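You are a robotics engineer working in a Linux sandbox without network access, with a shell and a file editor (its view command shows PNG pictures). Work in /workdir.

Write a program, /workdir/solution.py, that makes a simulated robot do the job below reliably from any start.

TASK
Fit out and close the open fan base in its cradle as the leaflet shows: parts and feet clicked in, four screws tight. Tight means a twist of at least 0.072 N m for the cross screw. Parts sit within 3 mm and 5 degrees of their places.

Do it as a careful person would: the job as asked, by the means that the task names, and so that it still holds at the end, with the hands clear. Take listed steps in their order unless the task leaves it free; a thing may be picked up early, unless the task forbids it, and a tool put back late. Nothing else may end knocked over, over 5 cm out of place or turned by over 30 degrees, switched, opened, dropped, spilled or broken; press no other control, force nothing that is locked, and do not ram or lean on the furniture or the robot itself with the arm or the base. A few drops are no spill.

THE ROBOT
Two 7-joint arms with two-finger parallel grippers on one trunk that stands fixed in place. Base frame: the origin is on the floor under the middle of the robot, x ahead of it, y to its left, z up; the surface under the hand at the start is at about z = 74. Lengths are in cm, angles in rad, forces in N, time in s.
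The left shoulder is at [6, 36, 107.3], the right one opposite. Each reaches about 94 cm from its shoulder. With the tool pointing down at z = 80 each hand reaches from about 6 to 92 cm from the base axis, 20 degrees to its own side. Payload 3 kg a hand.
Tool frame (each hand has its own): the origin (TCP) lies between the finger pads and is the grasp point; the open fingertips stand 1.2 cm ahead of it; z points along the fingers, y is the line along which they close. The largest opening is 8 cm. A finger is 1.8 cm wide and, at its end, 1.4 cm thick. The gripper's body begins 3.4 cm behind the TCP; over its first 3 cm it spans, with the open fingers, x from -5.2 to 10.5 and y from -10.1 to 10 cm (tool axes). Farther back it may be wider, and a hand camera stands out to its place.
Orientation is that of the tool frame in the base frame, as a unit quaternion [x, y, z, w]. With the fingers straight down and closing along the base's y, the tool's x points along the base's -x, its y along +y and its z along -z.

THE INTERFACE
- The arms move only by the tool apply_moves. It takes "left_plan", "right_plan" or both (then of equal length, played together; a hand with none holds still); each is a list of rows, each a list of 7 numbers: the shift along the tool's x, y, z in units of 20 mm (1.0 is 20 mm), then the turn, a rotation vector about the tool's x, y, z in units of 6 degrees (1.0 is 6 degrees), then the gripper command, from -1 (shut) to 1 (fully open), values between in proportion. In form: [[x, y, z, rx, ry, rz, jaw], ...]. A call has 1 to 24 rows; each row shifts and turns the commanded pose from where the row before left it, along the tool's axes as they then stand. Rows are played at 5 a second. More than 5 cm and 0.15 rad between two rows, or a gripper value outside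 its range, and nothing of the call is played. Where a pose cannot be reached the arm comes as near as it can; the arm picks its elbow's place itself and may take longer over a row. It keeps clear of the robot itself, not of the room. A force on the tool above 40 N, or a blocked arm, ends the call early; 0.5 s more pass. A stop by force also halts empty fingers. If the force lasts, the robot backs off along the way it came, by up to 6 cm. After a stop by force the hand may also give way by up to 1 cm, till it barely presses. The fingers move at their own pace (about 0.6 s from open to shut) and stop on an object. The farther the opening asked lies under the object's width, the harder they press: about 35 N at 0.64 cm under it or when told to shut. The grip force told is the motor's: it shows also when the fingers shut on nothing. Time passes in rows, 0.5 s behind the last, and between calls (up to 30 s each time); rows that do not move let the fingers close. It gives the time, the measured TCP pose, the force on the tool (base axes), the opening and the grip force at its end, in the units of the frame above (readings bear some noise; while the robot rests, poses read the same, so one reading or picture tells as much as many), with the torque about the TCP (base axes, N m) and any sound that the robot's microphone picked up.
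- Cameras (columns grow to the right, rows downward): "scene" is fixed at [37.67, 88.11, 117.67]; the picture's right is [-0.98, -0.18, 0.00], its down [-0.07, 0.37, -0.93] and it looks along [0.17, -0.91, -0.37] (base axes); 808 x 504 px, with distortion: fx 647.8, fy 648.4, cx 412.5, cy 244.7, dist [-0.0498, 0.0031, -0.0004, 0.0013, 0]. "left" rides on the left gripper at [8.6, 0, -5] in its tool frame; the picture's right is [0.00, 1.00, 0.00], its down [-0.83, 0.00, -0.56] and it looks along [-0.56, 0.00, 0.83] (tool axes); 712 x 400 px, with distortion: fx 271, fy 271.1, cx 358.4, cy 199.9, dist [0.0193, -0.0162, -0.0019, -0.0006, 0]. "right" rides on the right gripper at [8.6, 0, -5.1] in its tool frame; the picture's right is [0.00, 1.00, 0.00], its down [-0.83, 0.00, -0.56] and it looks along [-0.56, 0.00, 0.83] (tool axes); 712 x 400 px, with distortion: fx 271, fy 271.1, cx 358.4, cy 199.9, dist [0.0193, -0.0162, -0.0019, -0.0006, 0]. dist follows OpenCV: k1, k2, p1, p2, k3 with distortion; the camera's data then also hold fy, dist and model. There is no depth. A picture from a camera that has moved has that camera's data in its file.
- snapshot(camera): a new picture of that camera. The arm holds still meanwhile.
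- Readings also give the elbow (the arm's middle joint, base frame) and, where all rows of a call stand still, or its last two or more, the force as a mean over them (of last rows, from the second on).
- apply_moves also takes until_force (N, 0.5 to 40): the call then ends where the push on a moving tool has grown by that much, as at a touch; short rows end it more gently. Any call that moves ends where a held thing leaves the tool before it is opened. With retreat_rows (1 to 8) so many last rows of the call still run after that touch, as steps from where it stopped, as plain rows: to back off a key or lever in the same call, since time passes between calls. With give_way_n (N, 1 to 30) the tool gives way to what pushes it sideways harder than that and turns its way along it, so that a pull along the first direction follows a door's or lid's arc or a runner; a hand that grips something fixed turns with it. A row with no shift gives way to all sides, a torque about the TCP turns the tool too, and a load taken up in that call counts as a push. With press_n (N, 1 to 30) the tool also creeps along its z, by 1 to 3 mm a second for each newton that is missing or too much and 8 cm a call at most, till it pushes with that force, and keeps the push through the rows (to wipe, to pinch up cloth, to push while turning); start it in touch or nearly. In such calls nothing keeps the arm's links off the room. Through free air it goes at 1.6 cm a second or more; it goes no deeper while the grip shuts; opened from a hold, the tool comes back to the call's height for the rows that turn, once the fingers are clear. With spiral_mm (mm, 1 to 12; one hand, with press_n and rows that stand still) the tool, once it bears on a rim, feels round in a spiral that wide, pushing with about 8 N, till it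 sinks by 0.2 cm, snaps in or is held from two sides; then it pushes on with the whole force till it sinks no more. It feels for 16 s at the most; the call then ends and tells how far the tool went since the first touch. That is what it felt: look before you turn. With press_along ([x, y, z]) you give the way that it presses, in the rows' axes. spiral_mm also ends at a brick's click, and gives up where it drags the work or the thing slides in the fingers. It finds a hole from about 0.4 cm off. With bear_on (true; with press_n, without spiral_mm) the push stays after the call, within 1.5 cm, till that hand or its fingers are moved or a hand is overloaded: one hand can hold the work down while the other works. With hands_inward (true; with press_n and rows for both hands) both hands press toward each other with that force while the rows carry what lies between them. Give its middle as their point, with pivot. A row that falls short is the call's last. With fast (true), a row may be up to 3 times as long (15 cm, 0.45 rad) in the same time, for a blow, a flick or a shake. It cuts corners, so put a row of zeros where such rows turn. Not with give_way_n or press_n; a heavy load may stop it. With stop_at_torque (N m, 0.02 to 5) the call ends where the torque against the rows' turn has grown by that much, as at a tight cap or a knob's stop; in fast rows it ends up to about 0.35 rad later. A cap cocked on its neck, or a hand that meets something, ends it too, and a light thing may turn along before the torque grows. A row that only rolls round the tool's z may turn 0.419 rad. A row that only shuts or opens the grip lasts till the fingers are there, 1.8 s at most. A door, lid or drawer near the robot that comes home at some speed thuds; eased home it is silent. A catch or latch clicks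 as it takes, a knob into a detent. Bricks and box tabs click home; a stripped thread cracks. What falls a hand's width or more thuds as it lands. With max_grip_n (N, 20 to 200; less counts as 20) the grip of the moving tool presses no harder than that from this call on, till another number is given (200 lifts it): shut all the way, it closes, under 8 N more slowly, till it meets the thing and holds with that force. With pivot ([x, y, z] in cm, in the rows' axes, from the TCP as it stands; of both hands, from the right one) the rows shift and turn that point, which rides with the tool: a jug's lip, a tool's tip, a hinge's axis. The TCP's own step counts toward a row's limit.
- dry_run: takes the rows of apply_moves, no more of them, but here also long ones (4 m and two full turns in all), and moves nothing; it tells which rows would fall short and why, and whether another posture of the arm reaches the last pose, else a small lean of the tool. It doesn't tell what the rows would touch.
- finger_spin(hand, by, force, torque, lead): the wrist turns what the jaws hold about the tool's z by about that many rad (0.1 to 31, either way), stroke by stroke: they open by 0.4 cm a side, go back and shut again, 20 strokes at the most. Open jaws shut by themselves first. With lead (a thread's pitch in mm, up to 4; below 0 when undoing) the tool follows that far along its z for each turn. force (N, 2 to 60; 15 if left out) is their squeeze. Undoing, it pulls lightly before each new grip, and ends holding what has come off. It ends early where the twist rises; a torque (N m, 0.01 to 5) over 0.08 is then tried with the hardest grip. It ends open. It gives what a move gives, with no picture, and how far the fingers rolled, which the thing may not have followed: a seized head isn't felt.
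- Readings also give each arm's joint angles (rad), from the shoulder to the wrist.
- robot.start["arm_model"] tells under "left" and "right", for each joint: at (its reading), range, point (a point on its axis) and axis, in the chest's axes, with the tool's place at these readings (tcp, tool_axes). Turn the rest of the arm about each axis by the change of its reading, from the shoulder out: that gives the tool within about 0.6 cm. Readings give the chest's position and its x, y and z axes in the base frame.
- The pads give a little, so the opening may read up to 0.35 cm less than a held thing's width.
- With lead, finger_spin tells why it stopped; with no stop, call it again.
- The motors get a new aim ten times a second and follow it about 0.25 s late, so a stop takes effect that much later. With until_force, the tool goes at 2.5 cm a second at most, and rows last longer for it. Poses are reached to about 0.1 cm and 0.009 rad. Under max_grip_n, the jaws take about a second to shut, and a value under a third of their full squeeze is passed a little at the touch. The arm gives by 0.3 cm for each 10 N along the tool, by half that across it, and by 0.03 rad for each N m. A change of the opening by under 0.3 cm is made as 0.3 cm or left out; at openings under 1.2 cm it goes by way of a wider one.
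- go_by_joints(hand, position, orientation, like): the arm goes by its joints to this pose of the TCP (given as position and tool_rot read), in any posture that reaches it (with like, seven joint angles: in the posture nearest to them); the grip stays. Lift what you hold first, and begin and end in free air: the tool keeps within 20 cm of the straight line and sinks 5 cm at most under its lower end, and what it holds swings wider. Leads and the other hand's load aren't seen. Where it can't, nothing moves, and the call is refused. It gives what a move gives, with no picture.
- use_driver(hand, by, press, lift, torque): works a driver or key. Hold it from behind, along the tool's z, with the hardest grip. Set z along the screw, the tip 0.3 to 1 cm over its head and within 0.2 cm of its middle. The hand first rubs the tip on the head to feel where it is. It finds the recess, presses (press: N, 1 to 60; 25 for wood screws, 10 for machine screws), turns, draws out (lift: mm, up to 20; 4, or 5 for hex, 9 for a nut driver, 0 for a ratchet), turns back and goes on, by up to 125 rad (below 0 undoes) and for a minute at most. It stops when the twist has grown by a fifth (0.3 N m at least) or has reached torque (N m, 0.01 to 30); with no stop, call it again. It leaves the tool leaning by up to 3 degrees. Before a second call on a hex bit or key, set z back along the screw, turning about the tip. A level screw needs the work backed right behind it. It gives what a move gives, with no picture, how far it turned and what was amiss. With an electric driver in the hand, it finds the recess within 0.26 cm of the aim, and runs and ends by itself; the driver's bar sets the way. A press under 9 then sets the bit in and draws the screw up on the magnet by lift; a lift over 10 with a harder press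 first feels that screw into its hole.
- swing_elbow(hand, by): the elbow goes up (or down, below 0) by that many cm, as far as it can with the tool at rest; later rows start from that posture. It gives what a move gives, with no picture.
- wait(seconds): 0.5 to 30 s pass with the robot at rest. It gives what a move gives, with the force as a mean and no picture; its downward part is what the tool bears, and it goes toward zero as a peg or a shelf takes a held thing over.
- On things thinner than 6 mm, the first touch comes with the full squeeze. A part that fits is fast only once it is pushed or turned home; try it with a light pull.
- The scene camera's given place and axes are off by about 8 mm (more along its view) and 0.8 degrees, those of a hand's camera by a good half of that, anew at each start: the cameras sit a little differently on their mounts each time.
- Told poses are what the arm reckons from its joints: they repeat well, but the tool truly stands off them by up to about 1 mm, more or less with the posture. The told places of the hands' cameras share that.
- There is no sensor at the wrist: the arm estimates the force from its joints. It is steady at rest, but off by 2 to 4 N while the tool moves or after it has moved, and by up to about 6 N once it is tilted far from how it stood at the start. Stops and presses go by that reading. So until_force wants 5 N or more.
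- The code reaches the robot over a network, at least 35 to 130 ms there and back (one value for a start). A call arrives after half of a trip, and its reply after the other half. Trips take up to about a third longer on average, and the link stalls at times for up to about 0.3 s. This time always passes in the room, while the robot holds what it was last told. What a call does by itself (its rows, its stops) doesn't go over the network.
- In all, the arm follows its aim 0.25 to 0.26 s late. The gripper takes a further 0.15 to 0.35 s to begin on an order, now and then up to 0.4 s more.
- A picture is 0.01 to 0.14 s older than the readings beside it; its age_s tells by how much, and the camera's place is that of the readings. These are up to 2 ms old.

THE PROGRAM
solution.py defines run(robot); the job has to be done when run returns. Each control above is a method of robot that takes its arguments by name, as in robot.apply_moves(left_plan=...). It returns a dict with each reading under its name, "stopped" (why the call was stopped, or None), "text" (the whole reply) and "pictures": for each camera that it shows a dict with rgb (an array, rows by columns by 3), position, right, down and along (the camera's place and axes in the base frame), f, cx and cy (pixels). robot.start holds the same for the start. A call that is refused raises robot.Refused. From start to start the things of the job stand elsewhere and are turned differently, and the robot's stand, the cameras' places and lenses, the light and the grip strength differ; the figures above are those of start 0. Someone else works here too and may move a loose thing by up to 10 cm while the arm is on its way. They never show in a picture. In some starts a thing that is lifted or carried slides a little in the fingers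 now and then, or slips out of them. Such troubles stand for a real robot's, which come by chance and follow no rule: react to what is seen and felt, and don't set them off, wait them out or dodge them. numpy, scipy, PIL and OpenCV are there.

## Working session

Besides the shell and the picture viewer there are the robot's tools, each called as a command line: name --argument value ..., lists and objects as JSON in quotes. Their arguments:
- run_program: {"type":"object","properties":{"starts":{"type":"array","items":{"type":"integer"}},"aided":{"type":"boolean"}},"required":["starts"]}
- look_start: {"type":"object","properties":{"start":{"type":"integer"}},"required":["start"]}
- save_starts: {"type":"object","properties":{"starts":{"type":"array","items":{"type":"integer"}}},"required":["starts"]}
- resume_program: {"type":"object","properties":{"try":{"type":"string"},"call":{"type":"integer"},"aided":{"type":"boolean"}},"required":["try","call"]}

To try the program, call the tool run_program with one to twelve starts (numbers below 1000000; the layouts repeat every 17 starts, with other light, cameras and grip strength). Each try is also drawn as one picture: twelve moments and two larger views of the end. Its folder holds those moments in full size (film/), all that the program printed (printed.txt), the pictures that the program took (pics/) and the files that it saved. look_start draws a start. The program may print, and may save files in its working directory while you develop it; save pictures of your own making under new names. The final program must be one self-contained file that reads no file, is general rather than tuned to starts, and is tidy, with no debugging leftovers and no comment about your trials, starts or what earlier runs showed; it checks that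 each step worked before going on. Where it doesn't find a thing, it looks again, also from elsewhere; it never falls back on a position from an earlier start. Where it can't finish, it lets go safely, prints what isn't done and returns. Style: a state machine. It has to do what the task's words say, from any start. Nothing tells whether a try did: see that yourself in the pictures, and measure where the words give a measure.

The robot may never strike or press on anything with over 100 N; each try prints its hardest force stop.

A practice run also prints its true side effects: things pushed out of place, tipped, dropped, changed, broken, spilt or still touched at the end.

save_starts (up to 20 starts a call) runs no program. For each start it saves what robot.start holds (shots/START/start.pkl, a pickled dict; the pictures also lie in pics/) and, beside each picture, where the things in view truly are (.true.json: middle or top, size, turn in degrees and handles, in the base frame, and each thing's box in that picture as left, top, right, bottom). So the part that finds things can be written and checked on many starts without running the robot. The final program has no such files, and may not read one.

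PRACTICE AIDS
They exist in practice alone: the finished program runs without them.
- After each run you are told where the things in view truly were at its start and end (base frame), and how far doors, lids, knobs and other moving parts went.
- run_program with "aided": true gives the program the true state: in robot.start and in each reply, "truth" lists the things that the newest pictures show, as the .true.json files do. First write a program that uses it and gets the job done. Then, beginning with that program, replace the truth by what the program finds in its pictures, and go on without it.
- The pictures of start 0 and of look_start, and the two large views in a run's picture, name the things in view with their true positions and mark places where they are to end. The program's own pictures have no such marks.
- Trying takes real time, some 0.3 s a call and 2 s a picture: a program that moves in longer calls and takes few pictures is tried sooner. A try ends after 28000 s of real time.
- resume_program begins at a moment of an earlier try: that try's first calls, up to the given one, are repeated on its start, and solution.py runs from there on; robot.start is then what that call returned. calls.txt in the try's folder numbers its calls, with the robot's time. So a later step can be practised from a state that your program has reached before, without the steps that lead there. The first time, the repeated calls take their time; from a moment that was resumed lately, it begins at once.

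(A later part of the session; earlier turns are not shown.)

```bash
cd /workdir/dev; cat rec.py mk.sh l.sh off.py t12.py p.py
```

```text
# ---- dev recorder
import pickle as _pk, sys as _sys, time as _time, traceback as _tb
np.set_printoptions(precision=2,suppress=True,linewidth=200)
_LOG=[]; _F=[None]; _J=[None]; _N=[0]; _T=[0.]
def log(*a):
    if _F[0] is None: _F[0]=open('log.txt','w')
    print('%d t%.0f'%(_N[0],_T[0]),*['%.2f'%x if isinstance(x,float) else x for x in a],file=_F[0],flush=True)
def ps(p): return '%s r%s'%(p.p,Rotation.from_matrix(p.R).as_euler('ZYX',degrees=True).round(1))
def hs(p): return '%s z%s'%(p.p,np.degrees([np.arctan2(p.R[0,2],-p.R[2,2]),p.R[1,2]]).round(1))
def wrapm(cls,name,after,before=None):
    f=cls[name] if isinstance(cls,dict) else getattr(cls,name)
    def g(*a,**k):
        if before: before(*a,**k)
        r=f(*a,**k)
        if after: after(r,*a,**k)
        return r
    g.__name__=name
    if isinstance(cls,dict): cls[name]=g
    else: setattr(cls,name,g)
def _shot(v,self):
    _N[0]+=1; v.n=_N[0]
    fr=_sys._getframe(2); names=[]
    while fr: names.append(fr.f_code.co_name); fr=fr.f_back
    J=_J[0]
    _LOG.append(dict(n=_N[0],side=self.side,tag=[n for n in names if n not in('g','<listcomp>','look')][:3],reply={k:x for k,x in self.reply.items() if k not in('pictures','text','arm_model','truth')},mount=np.r_[self.mount.p,Rotation.from_matrix(self.mount.R).as_rotvec()],skew=self.skew,told=v.told.p,jaw=self.jaw,
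        load=self.load and (self.load.shape.name,self.load.pose.p,self.load.pose.R),base=J and J.base and (J.base.p,J.base.R),cradle=J and J.cradle and (J.cradle.p,J.cradle.R)))
    _pk.dump(_LOG,open('views.pkl','wb'))
wrapm(Arm,'shoot',_shot)
def _played(r,self,rows,**o):
    _N[0]+=-(-len(rows)//24); _T[0]=self.reply['t']
    h=[l for l in self.reply['text'].splitlines() if 'heard' in l or 'since the first' in l]
    if h or (not r and 'until_force' not in o): log('  !',h,self.reply['stopped'],'' if r or self.reply['stopped'] else self.reply['text'][-300:])
wrapm(Arm,'play',_played)
st=lambda a:'%s tcp %s tip %s F%s M%s w%.2f'%(a.side[0],a.tool.p,a.load and a.tip,a.read('force').round(1),a.read('moment'),a.width)
wrapm(Arm,'touch',lambda r,a,*x,**k:log('  touch',r,st(a)))
wrapm(Arm,'press',lambda r,a,*x,**k:log('  press',r,st(a)))
wrapm(Arm,'settle',lambda r,a,p,an:log('  settle',a.tool.p,'err',a.tool.p-p,np.round(an,1)))
wrapm(Arm,'roll',lambda r,a,t:t>0 and log('  roll',st(a)))
wrapm(Bench,'inspect',lambda r,b,t:log(' inspect',t.shape.name,r,ps(t.pose),'tilt %.0f'%t.pose.tilt))
wrapm(Bench,'measure_base',lambda r,b,*a:log(' base',ps(b.base)))
wrapm(Bench,'plan',lambda m,b,t,*a,**k:log(' plan',m and '%s cost %.1f lean %d spin %d pick %s %s open %.1f hold %s -> spot %d %s'%(m.pick.arm.side,m.cost,m.pick.lean,m.pick.spin,m.pick.pos,m.pick.angles.round(),m.pick.opening,m.pick.hold.p,m.spot,m.angles.round())))
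wrapm(Bench,'take',lambda r,b,t,p:log(' took',t.shape.name,p.arm.width,hs(p.arm.load.pose)))
wrapm(Bench,'offer',lambda r,b,a,m,*x,**k:log(' offer',m.p,'sunk',float(r)))
G_=globals()
def _who(): return _sys._getframe(3).f_code.co_name
wrapm(G_,'locate',lambda r,s,v,*a,**k:k and log('  locate',[x.n for x in v],float(r.score)))
wrapm(G_,'recheck',lambda r,s,v,p,*a,**k:log('  recheck',_who(),[x.n for x in v],s.name,float(r.score),'d',r.pose.p-p.p,ps(r.pose)))
wrapm(G_,'follow_load',lambda r,l,v,*a,**k:log('  load',float(r.score),hs(l.pose),'->',hs(r.pose),'SLID' if np.linalg.norm(r.pose.p-l.pose.p)>.2 else ''))
wrapm(G_,'find_spot',lambda r,v,k,f,p,rad:_who() in('offer',) and log('  spot',v.n,k,None if r is None else r-f(p)))
wrapm(Survey,'find',lambda r,s,sh,n,k:n and log(' found',sh.name,n,[(round(float(t.score),2),t.pose.p.round(1).tolist()) for t in r[:n+2]]))
_SH={s.name:s for s in STOCK}
class _P(_pk.Pickler):
    def persistent_id(s,o):
        if isinstance(o,Shape): return ('s',o.name)
        if isinstance(o,Arm): return ('a',o.side)
        if isinstance(o,Pose): return ('p',o.p.tolist(),o.R.tolist())
        if isinstance(o,Thing): return ('t',id(o),dict(o.__dict__))
        if isinstance(o,Pick): return ('k',tuple(o))
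        if isinstance(o,Move): return ('m',tuple(o))
def _state(J,state):
    _J[0]=J; log('STATE',state.__name__,'cpu %.0f'%_time.process_time())
    d={k:v for k,v in J.__dict__.items() if k not in('arms','maps','first_views','given_up','robot')}
    _P(open('state%d.pkl'%_N[0],'wb')).dump((d,[{k:v for k,v in a.__dict__.items() if k not in('robot','reply')} for a in J.arms]))
wrapm(Job,'step',None,_state)
wrapm(Job,'recover',None,lambda J,t:log('TROUBLE',t))
RESUME=None
def run(robot):
    try:
        if RESUME:
            import base64,io
            J=Job.__new__(Job); Bench.__init__(J,robot); J.first_views=None; J.given_up=set(); memo={}
            class U(_pk.Unpickler):
                def persistent_load(s,i):
                    if i[0]=='t':
                        t=memo.setdefault(i[1],Thing.__new__(Thing)); t.__dict__.update(i[2]); return t
                    return _SH[i[1]] if i[0]=='s' else J.arms[i[1]=='right'] if i[0]=='a' else Pose(i[1],np.array(i[2])) if i[0]=='p' else (Pick if i[0]=='k' else Move)(*i[1])
            d,A=U(io.BytesIO(base64.b64decode(RESUME[1]))).load(); J.__dict__.update(d); _N[0]=RESUME[0]
            for a,x in zip(J.arms,A): a.__dict__.update(x)
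        else: J=Job(robot)
        J.run(); log('END',[t.shape.name for t in J.fitted],J.screws); print('END',len(J.fitted),J.screws,'t %.0f'%_T[0])
    except Exception: log(_tb.format_exc()); print(_tb.format_exc()[-600:])
#!/bin/bash
# mk.sh [final | RUNDIR CALL]
cd /workdir/dev
if [ "$1" = final ]; then cat src/*.py > ../solution.py; exit; fi
cat src/*.py rec.py > ../solution.py
if [ -n "$2" ]; then echo "RESUME=($2,'$(base64 -w0 ../runs/$1/state$2.pkl)')" >> ../solution.py; fi
python -c "exec(open('/workdir/solution.py').read())"
#!/bin/bash
# l.sh RUN from to [extra grep -v pattern]
awk -v a=$2 -v b=$3 '$1+0>=a && $1+0<=b' /workdir/runs/$1/log.txt | grep -v -E "locate|recheck follow| roll |recheck take|settle|touch False . tcp.*tip None${4:+|$4}" | sed -E "$([ -z "$M" ] && echo 's/ M\[[^]]*\]//;') s/  */ /g; s/\[ /[/g; s/ \]/]/g; s/^([0-9]+) t[0-9]+/\1/" | cut -c1-170
import glob,pickle,numpy as np,types,json,cv2,time,sys,os
for f in sorted(glob.glob('/workdir/dev/src/*.py')): exec(compile(open(f).read(),f,'exec'))
from lay import things
np.set_printoptions(precision=2,suppress=True,linewidth=200)
def save(f,img): cv2.imwrite(f,np.ascontiguousarray(np.clip(img,0,255).astype(np.uint8)[...,::-1]))
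def tile(ims,cols,f='/tmp/a.png'):
    h=max(i.shape[0] for i in ims); w=max(i.shape[1] for i in ims)
    out=np.zeros((h*-(-len(ims)//cols),w*cols,3),np.uint8)
    for k,i in enumerate(ims): out[k//cols*h:k//cols*h+i.shape[0],k%cols*w:k%cols*w+i.shape[1]]=np.clip(i,0,255)
    save(f,out)
def start_views(s):
    rb=types.SimpleNamespace(start=pickle.load(open(f'/workdir/shots/{s}/start.pkl','rb')))
    A={h:Arm(rb,h) for h in('left','right')}
    return A,[View(rb.start['pictures'][h],A[h]) for h in A]
def load_pic(f):
    d=json.load(open(f[:-4]+'.json')); d['rgb']=cv2.imread(f)[...,::-1]; return d
def load_run(d):
    """-> arms, views (each with .tag, .file)"""
    d=d if d.startswith('/') else glob.glob(f'/workdir/runs/{d}')[0]
    s=int(d.split('start')[-1])
    A,_=start_views(s%17)
    L=pickle.load(open(d+'/views.pkl','rb'))
    fs=[f for f in sorted(glob.glob(d+'/pics/*.png'),key=lambda f:int(os.path.basename(f).split('_')[0])) if not os.path.basename(f).startswith('000') and 'scene' not in f]
    V=[]
    for l,f in zip(L,fs):
        a=A[l['side']]; a.reply=l['reply']; a.skew=l.get('skew',a.skew); v=View(load_pic(f),a); v.tag=l['tag']; v.file=f; v.log=l
        assert np.linalg.norm(v.told.p-l['told'])<.2,(f,v.told.p,l['told'])
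        a.mount=Pose().moved(l['mount'][:3],l['mount'][3:]); V.append(v)
    return A,V
DATA={int(d.split('start')[-1]):d for d in glob.glob('/workdir/runs/02[01]_start*')}
def load_cal(s):
    A,V=load_run(DATA[s]); cal=pickle.load(open('/workdir/dev/cal.pkl','rb'))
    for h,a in A.items(): a.mount=Pose().moved(cal[s,h][0][:3],cal[s,h][0][3:]); a.cradle=Pose(*cal[s,h][1:3]); a.base=Pose(*cal[s,h][3:5])
    return A,V
def crop(v,c,r=2.0,n=200,draw=(),col=((255,0,0),(0,255,255),(255,255,0),(255,0,255))):
    p=v.project(np.array(c,float)); R=r*v.scale(np.array(c,float)); k=n/(2*R)
    M=np.array([[k,0,n/2-k*p[0]],[0,k,n/2-k*p[1]]])
    im=np.clip(cv2.warpAffine(v.image,M,(n,n),flags=cv2.INTER_CUBIC),0,255).astype(np.uint8).copy()
    for P,cc in zip(draw,col*9):
        for q in (np.asarray(P).reshape(-1,2)-p)*k+n/2: cv2.circle(im,tuple(np.round(q*8).astype(int).tolist()),5,cc,-1,cv2.LINE_AA,3)
    return im
def label(im,t): cv2.putText(im,str(t),(2,12),0,.42,(255,255,255),1,cv2.LINE_AA); return im
def views_of(d):
    A,V=load_run(d); return A,{v.log['n']:v for v in V}
SH={s.name:s for s in STOCK}
def load_state(run,n):
    s=int(run.split('start')[-1]); rb=types.SimpleNamespace(start=pickle.load(open(f'/workdir/shots/{s%17}/start.pkl','rb')))
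    J=Job.__new__(Job); Bench.__init__(J,rb); memo={}
    class U(pickle.Unpickler):
        def persistent_load(s,i):
            if i[0]=='t':
                t=memo.setdefault(i[1],Thing.__new__(Thing)); t.__dict__.update(i[2]); return t
            return SH[i[1]] if i[0]=='s' else J.arms[i[1]=='right'] if i[0]=='a' else Pose(i[1],np.array(i[2])) if i[0]=='p' else (Pick if i[0]=='k' else Move)(*i[1])
    d,A=U(open(f'/workdir/runs/{run}/state{n}.pkl','rb')).load(); J.__dict__.update(d)
    for a,x in zip(J.arms,A): a.__dict__.update(x)
    return J
from off import *
KEY={'hanger plate':PLATE,'red screwdriver':DRIVER,'run capacitor':CAPACITOR,'terminal block':TERMINAL,'speed switch':SWITCH,'rubber foot':FOOT,'cross screw':SCREW}
POCK={CAPACITOR:5.6,SWITCH:-.4,TERMINAL:-5.9}
def world(s):
    f=f'/tmp/world{s}.pkl'
    A,V=load_cal(s); C=A['left'].cradle
    if not os.path.exists(f):
        pl=[t for t in things(s) if 'hanger' in t['name']][0]; pl=Thing(PLATE,Pose(at_height(pl['centre'],74.1),rot('Z',pl['yaw']+90)),1)
        G=Ground(C,False,pl.solids); K=[pl]
        for b in things(s):
            W=[v for v in V if v.tag!='tour' and np.allclose(v.tag[1],b['centre'])]
            if W: K.append(locate(KEY[b['name']],W,G,np.array(b['centre']),1.5 if 'driver' in b['name'] else .8,8))
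        pickle.dump([(k.shape.name,k.pose.p,k.pose.R) for k in K],open(f,'wb'))
    return A,C,[Thing([x for x in KEY.values() if x.name==n][0],Pose(p,R if Pose(p,R).tilt>8 else rot('Z',Pose(p,R).yaw)),1) for n,p,R in pickle.load(open(f,'rb'))]
def d(m): return 'NONE' if not m else '%s%.1f l%d p%s->%s'%(m.pick.arm.side[0],m.cost,m.pick.lean,m.pick.angles.round().astype(int),m.angles[:2].round().astype(int))
if __name__=='__main__':
 for s in map(int,sys.argv[1:]):
    A,C,K=world(s); out=[]; t0=time.time()
    for t in K:
        small=t.shape in(SCREW,FOOT)
        G=Ground(C,small,[x for k in K if k is not t and (t.shape not in(PLATE,DRIVER) or k.shape not in(SCREW,FOOT)) for x in k.solids])
        P=sorted([p for a in A.values() for p in plan_picks(a,G,t,True)],key=lambda p:p.cost)
        if t.shape is DRIVER: out.append('drv '+' '.join('%s%s'%(a.side[0],sorted({p.lean for p in P if p.arm is a},key=abs)[:1]) for a in A.values())); continue
        if t.shape in POCK: m=plan_move(P,G,t.shape,C([[0,POCK[t.shape],77]]),[0] if t.shape is CAPACITOR else [0,180],36)
        elif t.shape is PLATE: m=plan_move(P,G,PLATE,C([[0,0,79.6]]),[0],36)
        else: m=plan_move(P,G,t.shape,C((SCREW_HOLES if t.shape is SCREW else FOOT_HOLES)+79.3*UP),most_lean=36)
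        if not m or m.cost>6: out.append('%s t%d %s'%(t.shape.name[:4],t.pose.tilt,d(m)))
        if not m and t.shape is SCREW: m=plan_move(P,G,SCREW,C(SCREW_RACK-.3*UP),most_lean=66); out.append('RACK '+d(m))
        if not m:
            P=sorted([p for a in A.values() for p in plan_picks(a,G,t,False)],key=lambda p:p.cost)
            out.append('FREE '+d(plan_move(P,G,t.shape,free_spots(C,G,t))))
    print(s,' | '.join(out),'%.0fs'%(time.time()-t0),flush=True)
# p.py RUN cols scale n...   (call numbers of snapshots) -> /tmp/a.png
import sys,glob,os,pickle,cv2,numpy as np
d=glob.glob('/workdir/runs/'+sys.argv[1])[0]; cols=int(sys.argv[2]); k=float(sys.argv[3])
L=pickle.load(open(d+'/views.pkl','rb'))
fs=[f for f in sorted(glob.glob(d+'/pics/*.png'),key=lambda f:int(os.path.basename(f).split('_')[0])) if not os.path.basename(f).startswith('000') and 'scene' not in f]
F={l['n']:f for l,f in zip(L,fs)}; ims=[]
for a in sys.argv[4:]:
    n,_,b=a.partition(':'); im=cv2.imread(F[int(n)])
    if b=='c': b='256,130,456,330'
    if b: x0,y0,x1,y1=map(int,b.split(',')); im=im[y0:y1,x0:x1]
    im=cv2.resize(im,None,fx=k,fy=k,interpolation=cv2.INTER_CUBIC if k>1 else cv2.INTER_AREA); cv2.putText(im,n,(3,14),0,.5,(0,255,255),1,cv2.LINE_AA); ims.append(im)
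h=max(i.shape[0] for i in ims); w=max(i.shape[1] for i in ims); out=np.zeros((h*-(-len(ims)//cols),w*cols,3),np.uint8)
for j,i in enumerate(ims): out[j//cols*h:j//cols*h+i.shape[0],j%cols*w:j%cols*w+i.shape[1]]=i
cv2.imwrite('/tmp/a.png',out)
```

View /workdir/start0/pics/000_scene.png

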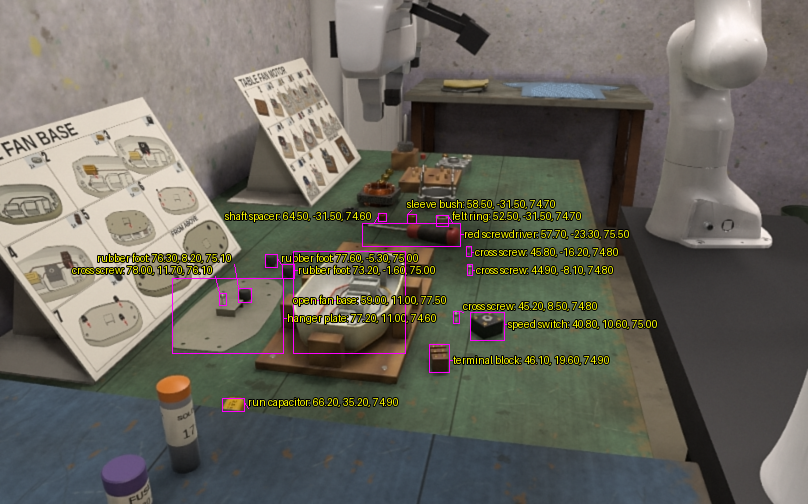

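```bash
cd /workdir/dev; ls ../runs; ./l.sh 025_start10 0 330 | head -120
```

```text
002_start0
003_start0
004_start0
005_start0
006_start0
007_start0
008_start0
009_start0
010_start0
011_start0
012_start0
013_start0
014_start0
015_start0
016_start0
017_start0
018_start0
019_start0
020_start1
020_start11
020_start3
020_start4
021_start0
021_start10
021_start12
021_start13
021_start14
021_start15
021_start16
021_start2
021_start5
021_start7
021_start8
021_start9
022_start0
022_start10
022_start13
022_start5
023_start10
023_start13
023_start14
023_start6
024_start10
025_start10
025_start13
025_start14
0 STATE find_cradle cpu 0
0 STATE survey cpu 0
27 found plate 1 [(0.85, [77.2, 1.0, 74.1])]
27 found screwdriver 1 [(0.72, [63.5, -26.9, 75.4])]
27 found capacitor 1 [(0.77, [64.3, 23.3, 74.9])]
27 found terminal block 1 [(0.57, [82.0, 27.3, 74.9])]
27 found switch 1 [(0.68, [77.8, 18.8, 75.0])]
27 found foot 3 [(0.81, [75.2, -8.9, 75.3]), (0.75, [46.8, -17.9, 75.2]), (0.73, [49.1, -10.0, 75.2])]
27 found screw 4 [(0.61, [69.2, -15.9, 74.8]), (0.57, [69.7, 11.3, 74.8]), (0.55, [68.8, -21.1, 74.8]), (0.55, [47.5, 2.1, 74.8]), (0.31, [51.9, 13.9, 75.5]), (0.31, [66.
33 inspect screw True [68.76 -21.14 74.81] r[0.3 0. 0.] tilt 0
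39 inspect screw True [47.48 2.05 74.78] r[-1.6 0. 0.] tilt 0
39 STATE fit_part cpu 15
45 inspect capacitor True [64.33 23.25 74.86] r[-16.6 0. 0.] tilt 0
45 plan left cost 5.4 lean -12 spin 270 pick [64.41 23.49 76.29] [-107. -12. 0.] open 3.1 hold [-0.54 -0. 1.35] -> spot 0 [-90. -12. 0.]
49 base [59.01 0.98 0.] r[0. 0. 0.]
59 took capacitor 1.91 [-0.64 -0. 1.47] z[12. 0.]
61 load 0.86 [-0.64 -0. 1.47] z[12. 0.] -> [-0.65 0.08 1.47] z[11.9 -0.] 
66 touch True l tcp [58.99 6.84 79.57] tip [59.08 6.51 77.11] F[-1.1 -1.4 2.2] w1.91
66 offer [59. 6.58 77.8] sunk 0.69
67 ! ['heard: snap'] None 
67 press True l tcp [59.05 6.8 79.43] tip [59.15 6.47 76.98] F[-6.8 3.5 25.] w1.91
69 STATE fit_part cpu 16
76 inspect switch True [77.79 18.83 74.96] r[42.3 0. 0.] tilt 0
76 plan left cost 1.9 lean 0 spin 270 pick [77.79 18.83 76.01] [-48. -0. 0.] open 4.1 hold [0. 0. 1.05] -> spot 0 [-90. 0. 0.]
80 base [59.07 0.91 0.] r[0. 0. 0.]
90 took switch 2.94 [-0.01 0. 1.04] z[0. 0.]
92 load 0.67 [-0.01 0. 1.04] z[0. 0.] -> [-0.03 0.05 1.04] z[0.1 0.1] 
95 touch True l tcp [59.05 0.49 79.16] tip [59.1 0.47 77.12] F[0.2 -0.4 1.5] w2.94
95 offer [59.07 0.51 77.8] sunk 0.68
96 ! ['heard: snap'] None 
96 press True l tcp [59.15 0.39 79.] tip [59.21 0.36 76.96] F[-6.9 5.1 24.5] w2.94
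98 STATE fit_part cpu 17
105 inspect terminal block True [82.06 27.29 74.93] r[101.9 0. 0.] tilt 0
105 plan left cost 5.2 lean 0 spin 0 pick [82.06 27.29 76.08] [102. -0. 0.] open 3.1 hold [0. 0. 1.15] -> spot 0 [0. 0. 0.]
110 base [59.12 0.93 0.] r[-0.1 0. 0.]
120 took terminal block 1.91 [0.03 0. 1.03] z[0. 0.]
122 load 0.71 [0.03 0. 1.03] z[0. 0.] -> [0.01 0.06 1.03] z[0.3 -0.] 
127 touch True l tcp [59.11 -5.05 79.11] tip [59.1 -4.99 77.2] F[-1.2 0.6 2.3] w1.91
127 offer [59.11 -4.97 77.8] sunk 0.60
128 ! ['heard: snap'] None 
128 press True l tcp [59.16 -5.1 78.96] tip [59.16 -5.05 77.05] F[-9. 4.9 26.9] w1.91
130 STATE fit_plate cpu 18
130 STATE make_room cpu 18
131 ! ['heard: pop'] None 
138 inspect foot True [75.16 -8.98 75.28] r[2.7 0. 0.] tilt 0
138 plan right cost 3.3 lean 0 spin 15 pick [75.16 -8.98 76.18] [18. -0. 0.] open 2.8 hold [0. 0. 0.9] -> spot 3 [15. 0. 0.]
150 took foot 1.62 [-0.01 0. 0.82] z[0. 0.]
152 load 0.70 [-0.01 0. 0.82] z[0. 0.] -> [-0.08 0. 0.82] z[-0. -0.] 
157 touch True r tcp [40.88 6.92 75.94] tip [40.96 6.94 73.97] F[0.6 1.8 2.5] w1.62
157 offer [40.96 6.92 74.] sunk 0.03
159 STATE fit_plate cpu 20
167 inspect plate True [77.22 1.02 74.08] r[2. 0. 0.] tilt 0
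167 plan right cost 3.7 lean -9 spin 180 pick [77.47 1.48 75.63] [182. -9. 0.] open 4.4 hold [-0.51 0.45 1.49] -> spot 0 [180. -9. 0.]
171 base [59.1 0.84 0.] r[0.1 0. 0.]
181 took plate 3.19 [-0.56 0.45 1.45] z[9. -0.]
183 load 0.87 [-0.56 0.45 1.45] z[9. -0.] -> [-0.56 0.5 1.45] z[9.4 -0.1] 
188 touch True r tcp [59.46 1.27 81.31] tip [59.14 0.78 79.68] F[-0.1 2.1 -1.9] w3.19
188 offer [59.1 0.84 79.9] sunk 0.22
195 recheck measure_plate [193, 195] plate 0.89 d [0.02 -0.01 0.05] [59.12 0.82 79.75] r[0.4 0.1 -0.2]
195 STATE set_screw cpu 22
201 inspect screw True [47.48 2.14 74.79] r[-2.7 0. 0.] tilt 0
201 plan right cost 3.4 lean 0 spin 15 pick [47.48 2.14 76.11] [12. -0. 0.] open 2.0 hold [0. 0. 1.33] -> spot 0 [15. 0. 0.]
211 took screw 0.80 [0.04 0. 1.29] z[0. 0.]
213 load 0.69 [0.04 0. 1.29] z[0. 0.] -> [0.04 0.01 1.29] z[0. -0.] 
213 spot 213 eye [0.05 -0.07 0.]
218 touch True r tcp [56.54 10.97 81.13] tip [56.48 10.98 79.06] F[1.2 5.3 0.3] w0.80
218 offer [56.6 10.86 79.7] sunk 0.64
220 STATE run_down cpu 26
223 recheck run_down [223] screw 0.42 d [-0.15 0.07 -0.] [56.45 10.93 79.9] r[0.4 0. -0.1]
226 touch True r tcp [56.48 10.93 81.12] tip None F[1.9 0.8 2.2] w1.78
274 touch True r tcp [56.37 10.9 81.44] tip None F[0.7 2.7 0.8] w0.00
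275 STATE set_screw cpu 26
282 inspect screw True [68.8 -21.04 74.83] r[-0.8 0. 0.] tilt 0
282 plan right cost 3.6 lean -3 spin 180 pick [69.16 -21.05 76.23] [179. -3. 0.] open 2.0 hold [-0.43 -0. 1.37] -> spot 0 [120. -3. 0.]
292 took screw 0.80 [-0.42 -0. 1.33] z[3. -0.]
294 load 0.74 [-0.42 -0. 1.33] z[3. -0.] -> [-0.43 0.02 1.33] z[3. -0.] 
294 spot 294 eye [-0.34 0.07 0.]
298 touch True r tcp [61.12 -8.84 81.25] tip [60.92 -8.53 79.12] F[0.9 2.1 1.5] w0.80
298 offer [60.9 -8.56 79.7] sunk 0.58
300 STATE run_down cpu 29
303 recheck run_down [303] screw 0.43 d [0.03 0. 0.] [60.93 -8.55 79.9] r[0.4 0.3 0.1]
308 touch True r tcp [60.87 -8.55 81.12] tip None F[-0.1 0.5 1.3] w1.81
```

```bash
cd /workdir/dev; M=1 ./l.sh 025_start10 520 1000 "press" | head -90; M=1 ./l.sh 025_start10 520 620 | grep press | cut -c1-130 | head -60
```

```text
520 STATE take_driver cpu 36
527 inspect screwdriver True [63.51 -26.98 75.42] r[-91.2 0.5 88.7] tilt 89
527 plan right cost 12.0 lean -90 spin 75 pick [57.22 -27.04 76.23] [-1. -1. 15.] open 4.4 hold [-6.3 0. 0.7] -> spot 0 [-45. -90. 0.]
538 took screwdriver 3.32 [-6.36 0. 0.78] z[90. -0.]
540 touch True r tcp [62.03 -20.92 93.69] tip [61.55 -20.31 76.13] F[-0.1 2.6 3.6] M[0.01 -0.47 0.36] w3.32
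554 STATE tighten cpu 38
557 load 0.77 [0.48 0. 6.66] z[-0. -0.] -> [0.28 -0.07 6.65] z[-0.5 0.6] SLID
557 recheck tighten [557] screwdriver 0.78 d [0.05 -0.01 -0.09] [0.32 -0.09 6.56] r[-105. 0.8 179.7]
557 recheck tighten [557] screw 0.55 d [0.15 -0.06 -0.] [56.75 11.33 79.42] r[0.4 0. 0.]
562 touch True r tcp [56.4 11.27 98.49] tip [56.7 11.34 80.73] F[0.4 1.9 0.7] M[-0.2 -0.03 -0.02] w3.28
581 STATE tighten cpu 38
583 load 0.74 [0.32 -0.09 6.56] z[-0.1 0.8] -> [0.27 -0.09 6.57] z[0.6 0.8] 
583 recheck tighten [583] screwdriver 0.77 d [-0.07 0. -0.04] [0.2 -0.09 6.52] r[-104.9 1.1 -178.8]
583 recheck tighten [583] screw 0.36 d [-0.12 -0.18 0.] [61.12 -8.28 79.42] r[0.4 -0. 0.]
587 touch True r tcp [60.8 -8.31 98.49] tip [61.14 -8.28 80.78] F[-0.7 0.9 0.1] M[-0.13 -0.05 0.08] w3.28
608 STATE tighten cpu 38
610 load 0.78 [0.2 -0.09 6.52] z[1.4 0.8] -> [0.17 -0.08 6.52] z[1.6 0.7] 
610 recheck tighten [610] screwdriver 0.79 d [-0.01 0. -0.01] [0.17 -0.08 6.51] r[-104.9 1.2 -178.5]
610 recheck tighten [610] screw 0.26 d [0.24 -0.04 -0.] [61.83 11.39 79.42] r[0.4 0. 0.]
615 touch True r tcp [61.57 11.31 98.07] tip [61.9 11.55 80.37] F[0.5 1.1 0.8] M[0.14 0.06 -0.01] w3.28
646 TROUBLE the screwdriver did not get a screw tight
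647 STATE tighten cpu 39
650 load 0.80 [0.17 -0.08 6.51] z[1.8 0.7] -> [0.15 -0.11 6.51] z[1.9 1.] 
650 recheck tighten [650] screwdriver 0.80 d [-0.01 -0. -0.01] [0.13 -0.11 6.5] r[-104.9 1.5 -178.3]
650 recheck tighten [650] screw 0.35 d [-0.1 -0.15 0.] [61.5 11.27 79.42] r[0.4 0. 0.]
655 touch True r tcp [61.1 11.13 98.46] tip [61.55 11.33 80.77] F[0.5 2. 2.2] M[-0.37 0.01 -0.07] w3.28
683 STATE tighten cpu 39
685 load 0.76 [0.13 -0.11 6.5] z[2.1 1.1] -> [0.07 -0.13 6.51] z[2.7 1.1] 
685 recheck tighten [685] screwdriver 0.76 d [-0.04 0. -0.01] [0.03 -0.13 6.5] r[-104.8 1.9 -177.3]
685 recheck tighten [685] screw 0.45 d [0.05 -0.12 -0.] [57.29 -8.25 79.42] r[0.4 0. 0.]
690 touch True r tcp [56.92 -8.25 98.49] tip [57.33 -8.29 80.8] F[0.2 1.7 1.2] M[-0.3 0.03 0.07] w3.28
720 STATE return_driver cpu 39
722 touch False r tcp [61.33 -19.65 92.02] tip [61.6 -20.32 74.34] F[0.4 1.3 0.7] M[-0.08 0.04 0.15] w3.25
722 TROUBLE the screwdriver did not meet the holder
723 STATE return_driver cpu 39
725 touch False r tcp [61.44 -19.62 91.95] tip [61.5 -20.24 74.27] F[1.6 1.8 -0.1] M[-0.17 0.07 0.16] w3.25
725 TROUBLE the screwdriver did not meet the holder
726 STATE return_driver cpu 39
728 touch False r tcp [61.35 -19.53 91.98] tip [61.47 -20.29 74.3] F[-2.2 1.7 -0.4] M[-0.17 -0.16 -0.04] w3.25
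728 TROUBLE the screwdriver did not meet the holder
729 STATE return_driver cpu 39
731 touch False r tcp [61.33 -19.69 91.97] tip [61.53 -20.25 74.29] F[-1.8 0.1 -0.7] M[0.03 -0.2 0.08] w3.25
731 TROUBLE the screwdriver did not meet the holder
733 END ['capacitor', 'switch', 'terminal block', 'plate', 'screw', 'screw', 'screw', 'screw'] ['tight', 'tight', 'tight', 'tight']
541 press False r tcp [62.05 -20.92 93.68] tip [61.55 -20.31 76.12] F[0. 2.2 9.] M[-0.04 -0.45 0.38] w3.32
542 press False r tcp [62.03 -20.81 93.77] tip [63.11 -21.69 76.24] F[0.1 3.4 8.6] M[0.29 -0.53 0.08] w3.34
543 press False r tcp [62. -20.82 93.84] tip [63.13 -21.74 76.28] F[0.2 3.7 9.5] M[0.21 -0.6 0.1] w3.32
544 press False r tcp [62.01 -20.84 93.95] tip [63.09 -21.75 76.35] F[-0.3 3.8 6.] M[0.16 -0.48 0.05] w3.32
545 press False r tcp [62.01 -20.81 93.99] tip [63.16 -21.76 76.36] F[-1.2 2.6 7.8] M[0.22 -0.27 0.05] w3.32
546 press False r tcp [62.01 -20.87 94.07] tip [63.16 -21.85 76.41] F[-0.5 1.7 8.9] M[0.16 -0.28 -0.08] w3.32
547 press False r tcp [61.98 -20.89 94.14] tip [63.17 -21.86 76.45] F[0.6 1.6 7.9] M[0.16 -0.24 0.13] w3.30
548 press False r tcp [62. -20.76 94.17] tip [63.2 -21.8 76.45] F[0.4 2.3 8.7] M[0.11 -0.16 0.09] w3.30
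549 press False r tcp [61.99 -20.8 94.2] tip [63.24 -21.78 76.46] F[0.4 2.4 7.4] M[0.11 -0.22 0.05] w3.28
550 press False r tcp [61.92 -20.8 94.2] tip [63.2 -21.85 76.44] F[-0.3 2.9 7.2] M[0.09 -0.05 0.04] w3.28
551 press False r tcp [61.88 -20.75 94.21] tip [63.21 -21.89 76.45] F[-0.7 2.1 7.1] M[-0.14 -0.13 -0.01] w3.28
552 press False r tcp [61.84 -20.69 94.21] tip [63.15 -21.85 76.43] F[-0.9 2.3 4.8] M[0.05 -0.07 0.05] w3.28
553 press False r tcp [61.82 -20.62 94.19] tip [63.11 -21.87 76.41] F[-1.4 2.7 7.3] M[0.01 -0.12 0.01] w3.28
563 press False r tcp [56.38 11.38 98.46] tip [56.73 11.39 80.7] F[-0.2 2. 7.7] M[-0.29 0.08 -0.06] w3.28
564 press False r tcp [56.5 11.38 98.48] tip [56.72 11.48 80.71] F[-1. 3. 7.8] M[-0.22 -0.08 -0.01] w3.28
565 press False r tcp [56.41 11.47 98.47] tip [56.72 11.47 80.71] F[-0.6 2. 8.2] M[-0.13 0.12 -0.01] w3.28
566 press False r tcp [56.5 11.41 98.49] tip [56.76 11.49 80.73] F[-0.7 1.3 6.9] M[-0.05 0.11 -0.01] w3.28
567 press False r tcp [56.48 11.47 98.5] tip [56.78 11.51 80.74] F[-0.1 1.7 6.2] M[-0.08 0.13 -0.06] w3.28
568 press False r tcp [56.43 11.5 98.49] tip [56.78 11.53 80.73] F[-1.7 2.3 12.4] M[-0.25 -0.15 0.03] w3.28
569 press False r tcp [56.43 11.52 98.49] tip [56.76 11.52 80.73] F[-2.1 1.6 8.1] M[-0.07 -0.42 0.02] w3.28
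570 press False r tcp [56.37 11.6 98.49] tip [56.76 11.51 80.73] F[-1.1 1.7 6.6] M[-0.05 -0.14 -0.02] w3.28
571 press False r tcp [56.45 11.61 98.5] tip [56.74 11.54 80.74] F[0. 1.1 7.8] M[-0.11 -0.19 -0.18] w3.28
572 press False r tcp [56.4 11.7 98.48] tip [56.77 11.52 80.72] F[-1.8 2.3 8.3] M[-0.23 -0.15 -0.03] w3.28
573 press False r tcp [56.4 11.76 98.19] tip [56.7 11.41 80.43] F[-1.3 2.6 5.7] M[-0.12 -0.02 0.02] w3.28
574 press False r tcp [56.5 11.68 98.19] tip [56.71 11.41 80.43] F[-1.3 1.4 6.6] M[-0.18 -0.06 0.11] w3.28
575 press False r tcp [56.53 11.69 98.19] tip [56.74 11.42 80.43] F[-0.5 1.2 8.2] M[-0.16 -0.19 0.13] w3.28
576 press False r tcp [56.65 11.89 98.19] tip [56.81 11.48 80.43] F[-1.2 1.6 7.3] M[-0.33 -0.14 0.19] w3.28
577 press False r tcp [56.65 11.83 98.19] tip [56.82 11.45 80.43] F[0. 2.2 7.1] M[0.13 -0.14 0.25] w3.28
578 press False r tcp [56.72 11.74 98.18] tip [56.81 11.46 80.42] F[0.3 1.3 9.4] M[-0.06 -0.09 0.25] w3.28
579 press False r tcp [56.74 11.8 98.19] tip [56.88 11.48 80.43] F[-0.3 1. 5.4] M[-0.08 -0.34 0.32] w3.28
580 press False r tcp [56.8 11.83 98.19] tip [56.9 11.49 80.43] F[-2.2 0.8 9.5] M[0.09 -0.3 0.46] w3.28
588 press False r tcp [60.83 -8.19 98.47] tip [61.18 -8.21 80.76] F[-0.7 0.4 10.1] M[0.01 0.09 -0.04] w3.28
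589 press False r tcp [60.8 -8.18 98.47] tip [61.2 -8.15 80.76] F[-0.3 0.8 8.2] M[-0.03 0.06 0.04] w3.28
590 press False r tcp [60.72 -8.1 98.47] tip [61.2 -8.17 80.76] F[0.7 2.5 7.8] M[-0.16 0.11 0.13] w3.28
591 press False r tcp [60.76 -8.12 98.47] tip [61.23 -8.14 80.76] F[-0.9 1.8 10.3] M[-0.01 0.04 -0.02] w3.28
592 press False r tcp [60.79 -8. 98.47] tip [61.25 -8.11 80.76] F[-1.2 2.2 8.3] M[-0.06 0.04 0.12] w3.28
593 press False r tcp [60.88 -8.01 98.49] tip [61.28 -8.13 80.78] F[-1.1 2.4 9.1] M[0.01 0.2 0.15] w3.28
594 press False r tcp [60.85 -7.82 98.48] tip [61.28 -8.12 80.77] F[-0.5 1.7 7.2] M[-0.1 -0.13 0.07] w3.28
595 press False r tcp [60.81 -7.92 98.47] tip [61.29 -8.12 80.76] F[-0.4 2.6 9.1] M[-0.01 -0.14 0.01] w3.28
596 press False r tcp [60.79 -7.86 98.47] tip [61.25 -8.12 80.76] F[-1.4 3.7 7.] M[-0.14 -0.23 0.] w3.28
597 press False r tcp [60.83 -7.85 98.3] tip [61.1 -8.12 80.59] F[-1. 3. 3.5] M[0.06 -0.14 0.16] w3.28
598 press False r tcp [60.87 -7.88 98.19] tip [61.16 -8.19 80.48] F[-1.3 3.1 4.7] M[0.04 -0.17 0.05] w3.28
599 press False r tcp [60.96 -7.86 98.18] tip [61.18 -8.23 80.47] F[-0.3 2.6 8.8] M[-0.2 -0.03 -0.03] w3.28
600 press False r tcp [61.03 -7.85 98.2] tip [61.18 -8.2 80.49] F[-0.7 2.5 7.7] M[-0.11 0.15 0.11] w3.28
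601 press False r tcp [61.08 -7.83 98.19] tip [61.12 -8.26 80.48] F[-0.7 1.4 9.6] M[-0.18 0.31 0.16] w3.28
602 press False r tcp [61.13 -7.76 98.2] tip [61.15 -8.25 80.49] F[-0.6 2.1 7.6] M[-0.23 0.13 0.19] w3.28
603 press False r tcp [61.11 -7.8 98.19] tip [61.14 -8.23 80.48] F[-1. 2.2 9.5] M[-0.11 0.32 0.22] w3.28
604 press False r tcp [61.2 -7.68 98.2] tip [61.15 -8.22 80.49] F[-0.8 3.1 9.4] M[-0.18 0.15 0.2] w3.28
605 press False r tcp [61.34 -7.79 98.19] tip [61.16 -8.2 80.48] F[-0.1 2.8 7.8] M[-0.14 0.16 0.38] w3.28
606 press False r tcp [61.31 -7.74 98.19] tip [61.18 -8.19 80.48] F[-0.7 2.7 6.8] M[-0.2 -0.02 0.41] w3.28
607 press False r tcp [61.43 -7.85 98.2] tip [61.2 -8.18 80.49] F[-1.6 3.1 7.5] M[-0.23 0.03 0.38] w3.28
616 press False r tcp [61.63 11.37 98.1] tip [61.92 11.56 80.39] F[-0.7 2.5 6.3] M[0.18 -0.05 -0.07] w3.28
617 press False r tcp [61.6 11.36 98.1] tip [61.94 11.55 80.4] F[-1.6 2.5 8.5] M[-0.04 -0.06 0.02] w3.28
618 press False r tcp [61.56 11.48 98.08] tip [61.96 11.52 80.38] F[-1.9 1.3 8.5] M[0.12 -0.27 -0.05] w3.28
619 press False r tcp [61.55 11.49 98.08] tip [61.96 11.52 80.38] F[-0.3 2.2 7.5] M[-0.03 0.09 0.01] w3.28
620 press False r tcp [61.53 11.61 98.08] tip [61.98 11.58 80.38] F[0.1 1.4 7.7] M[-0.01 -0.2 0.01] w3.28
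```

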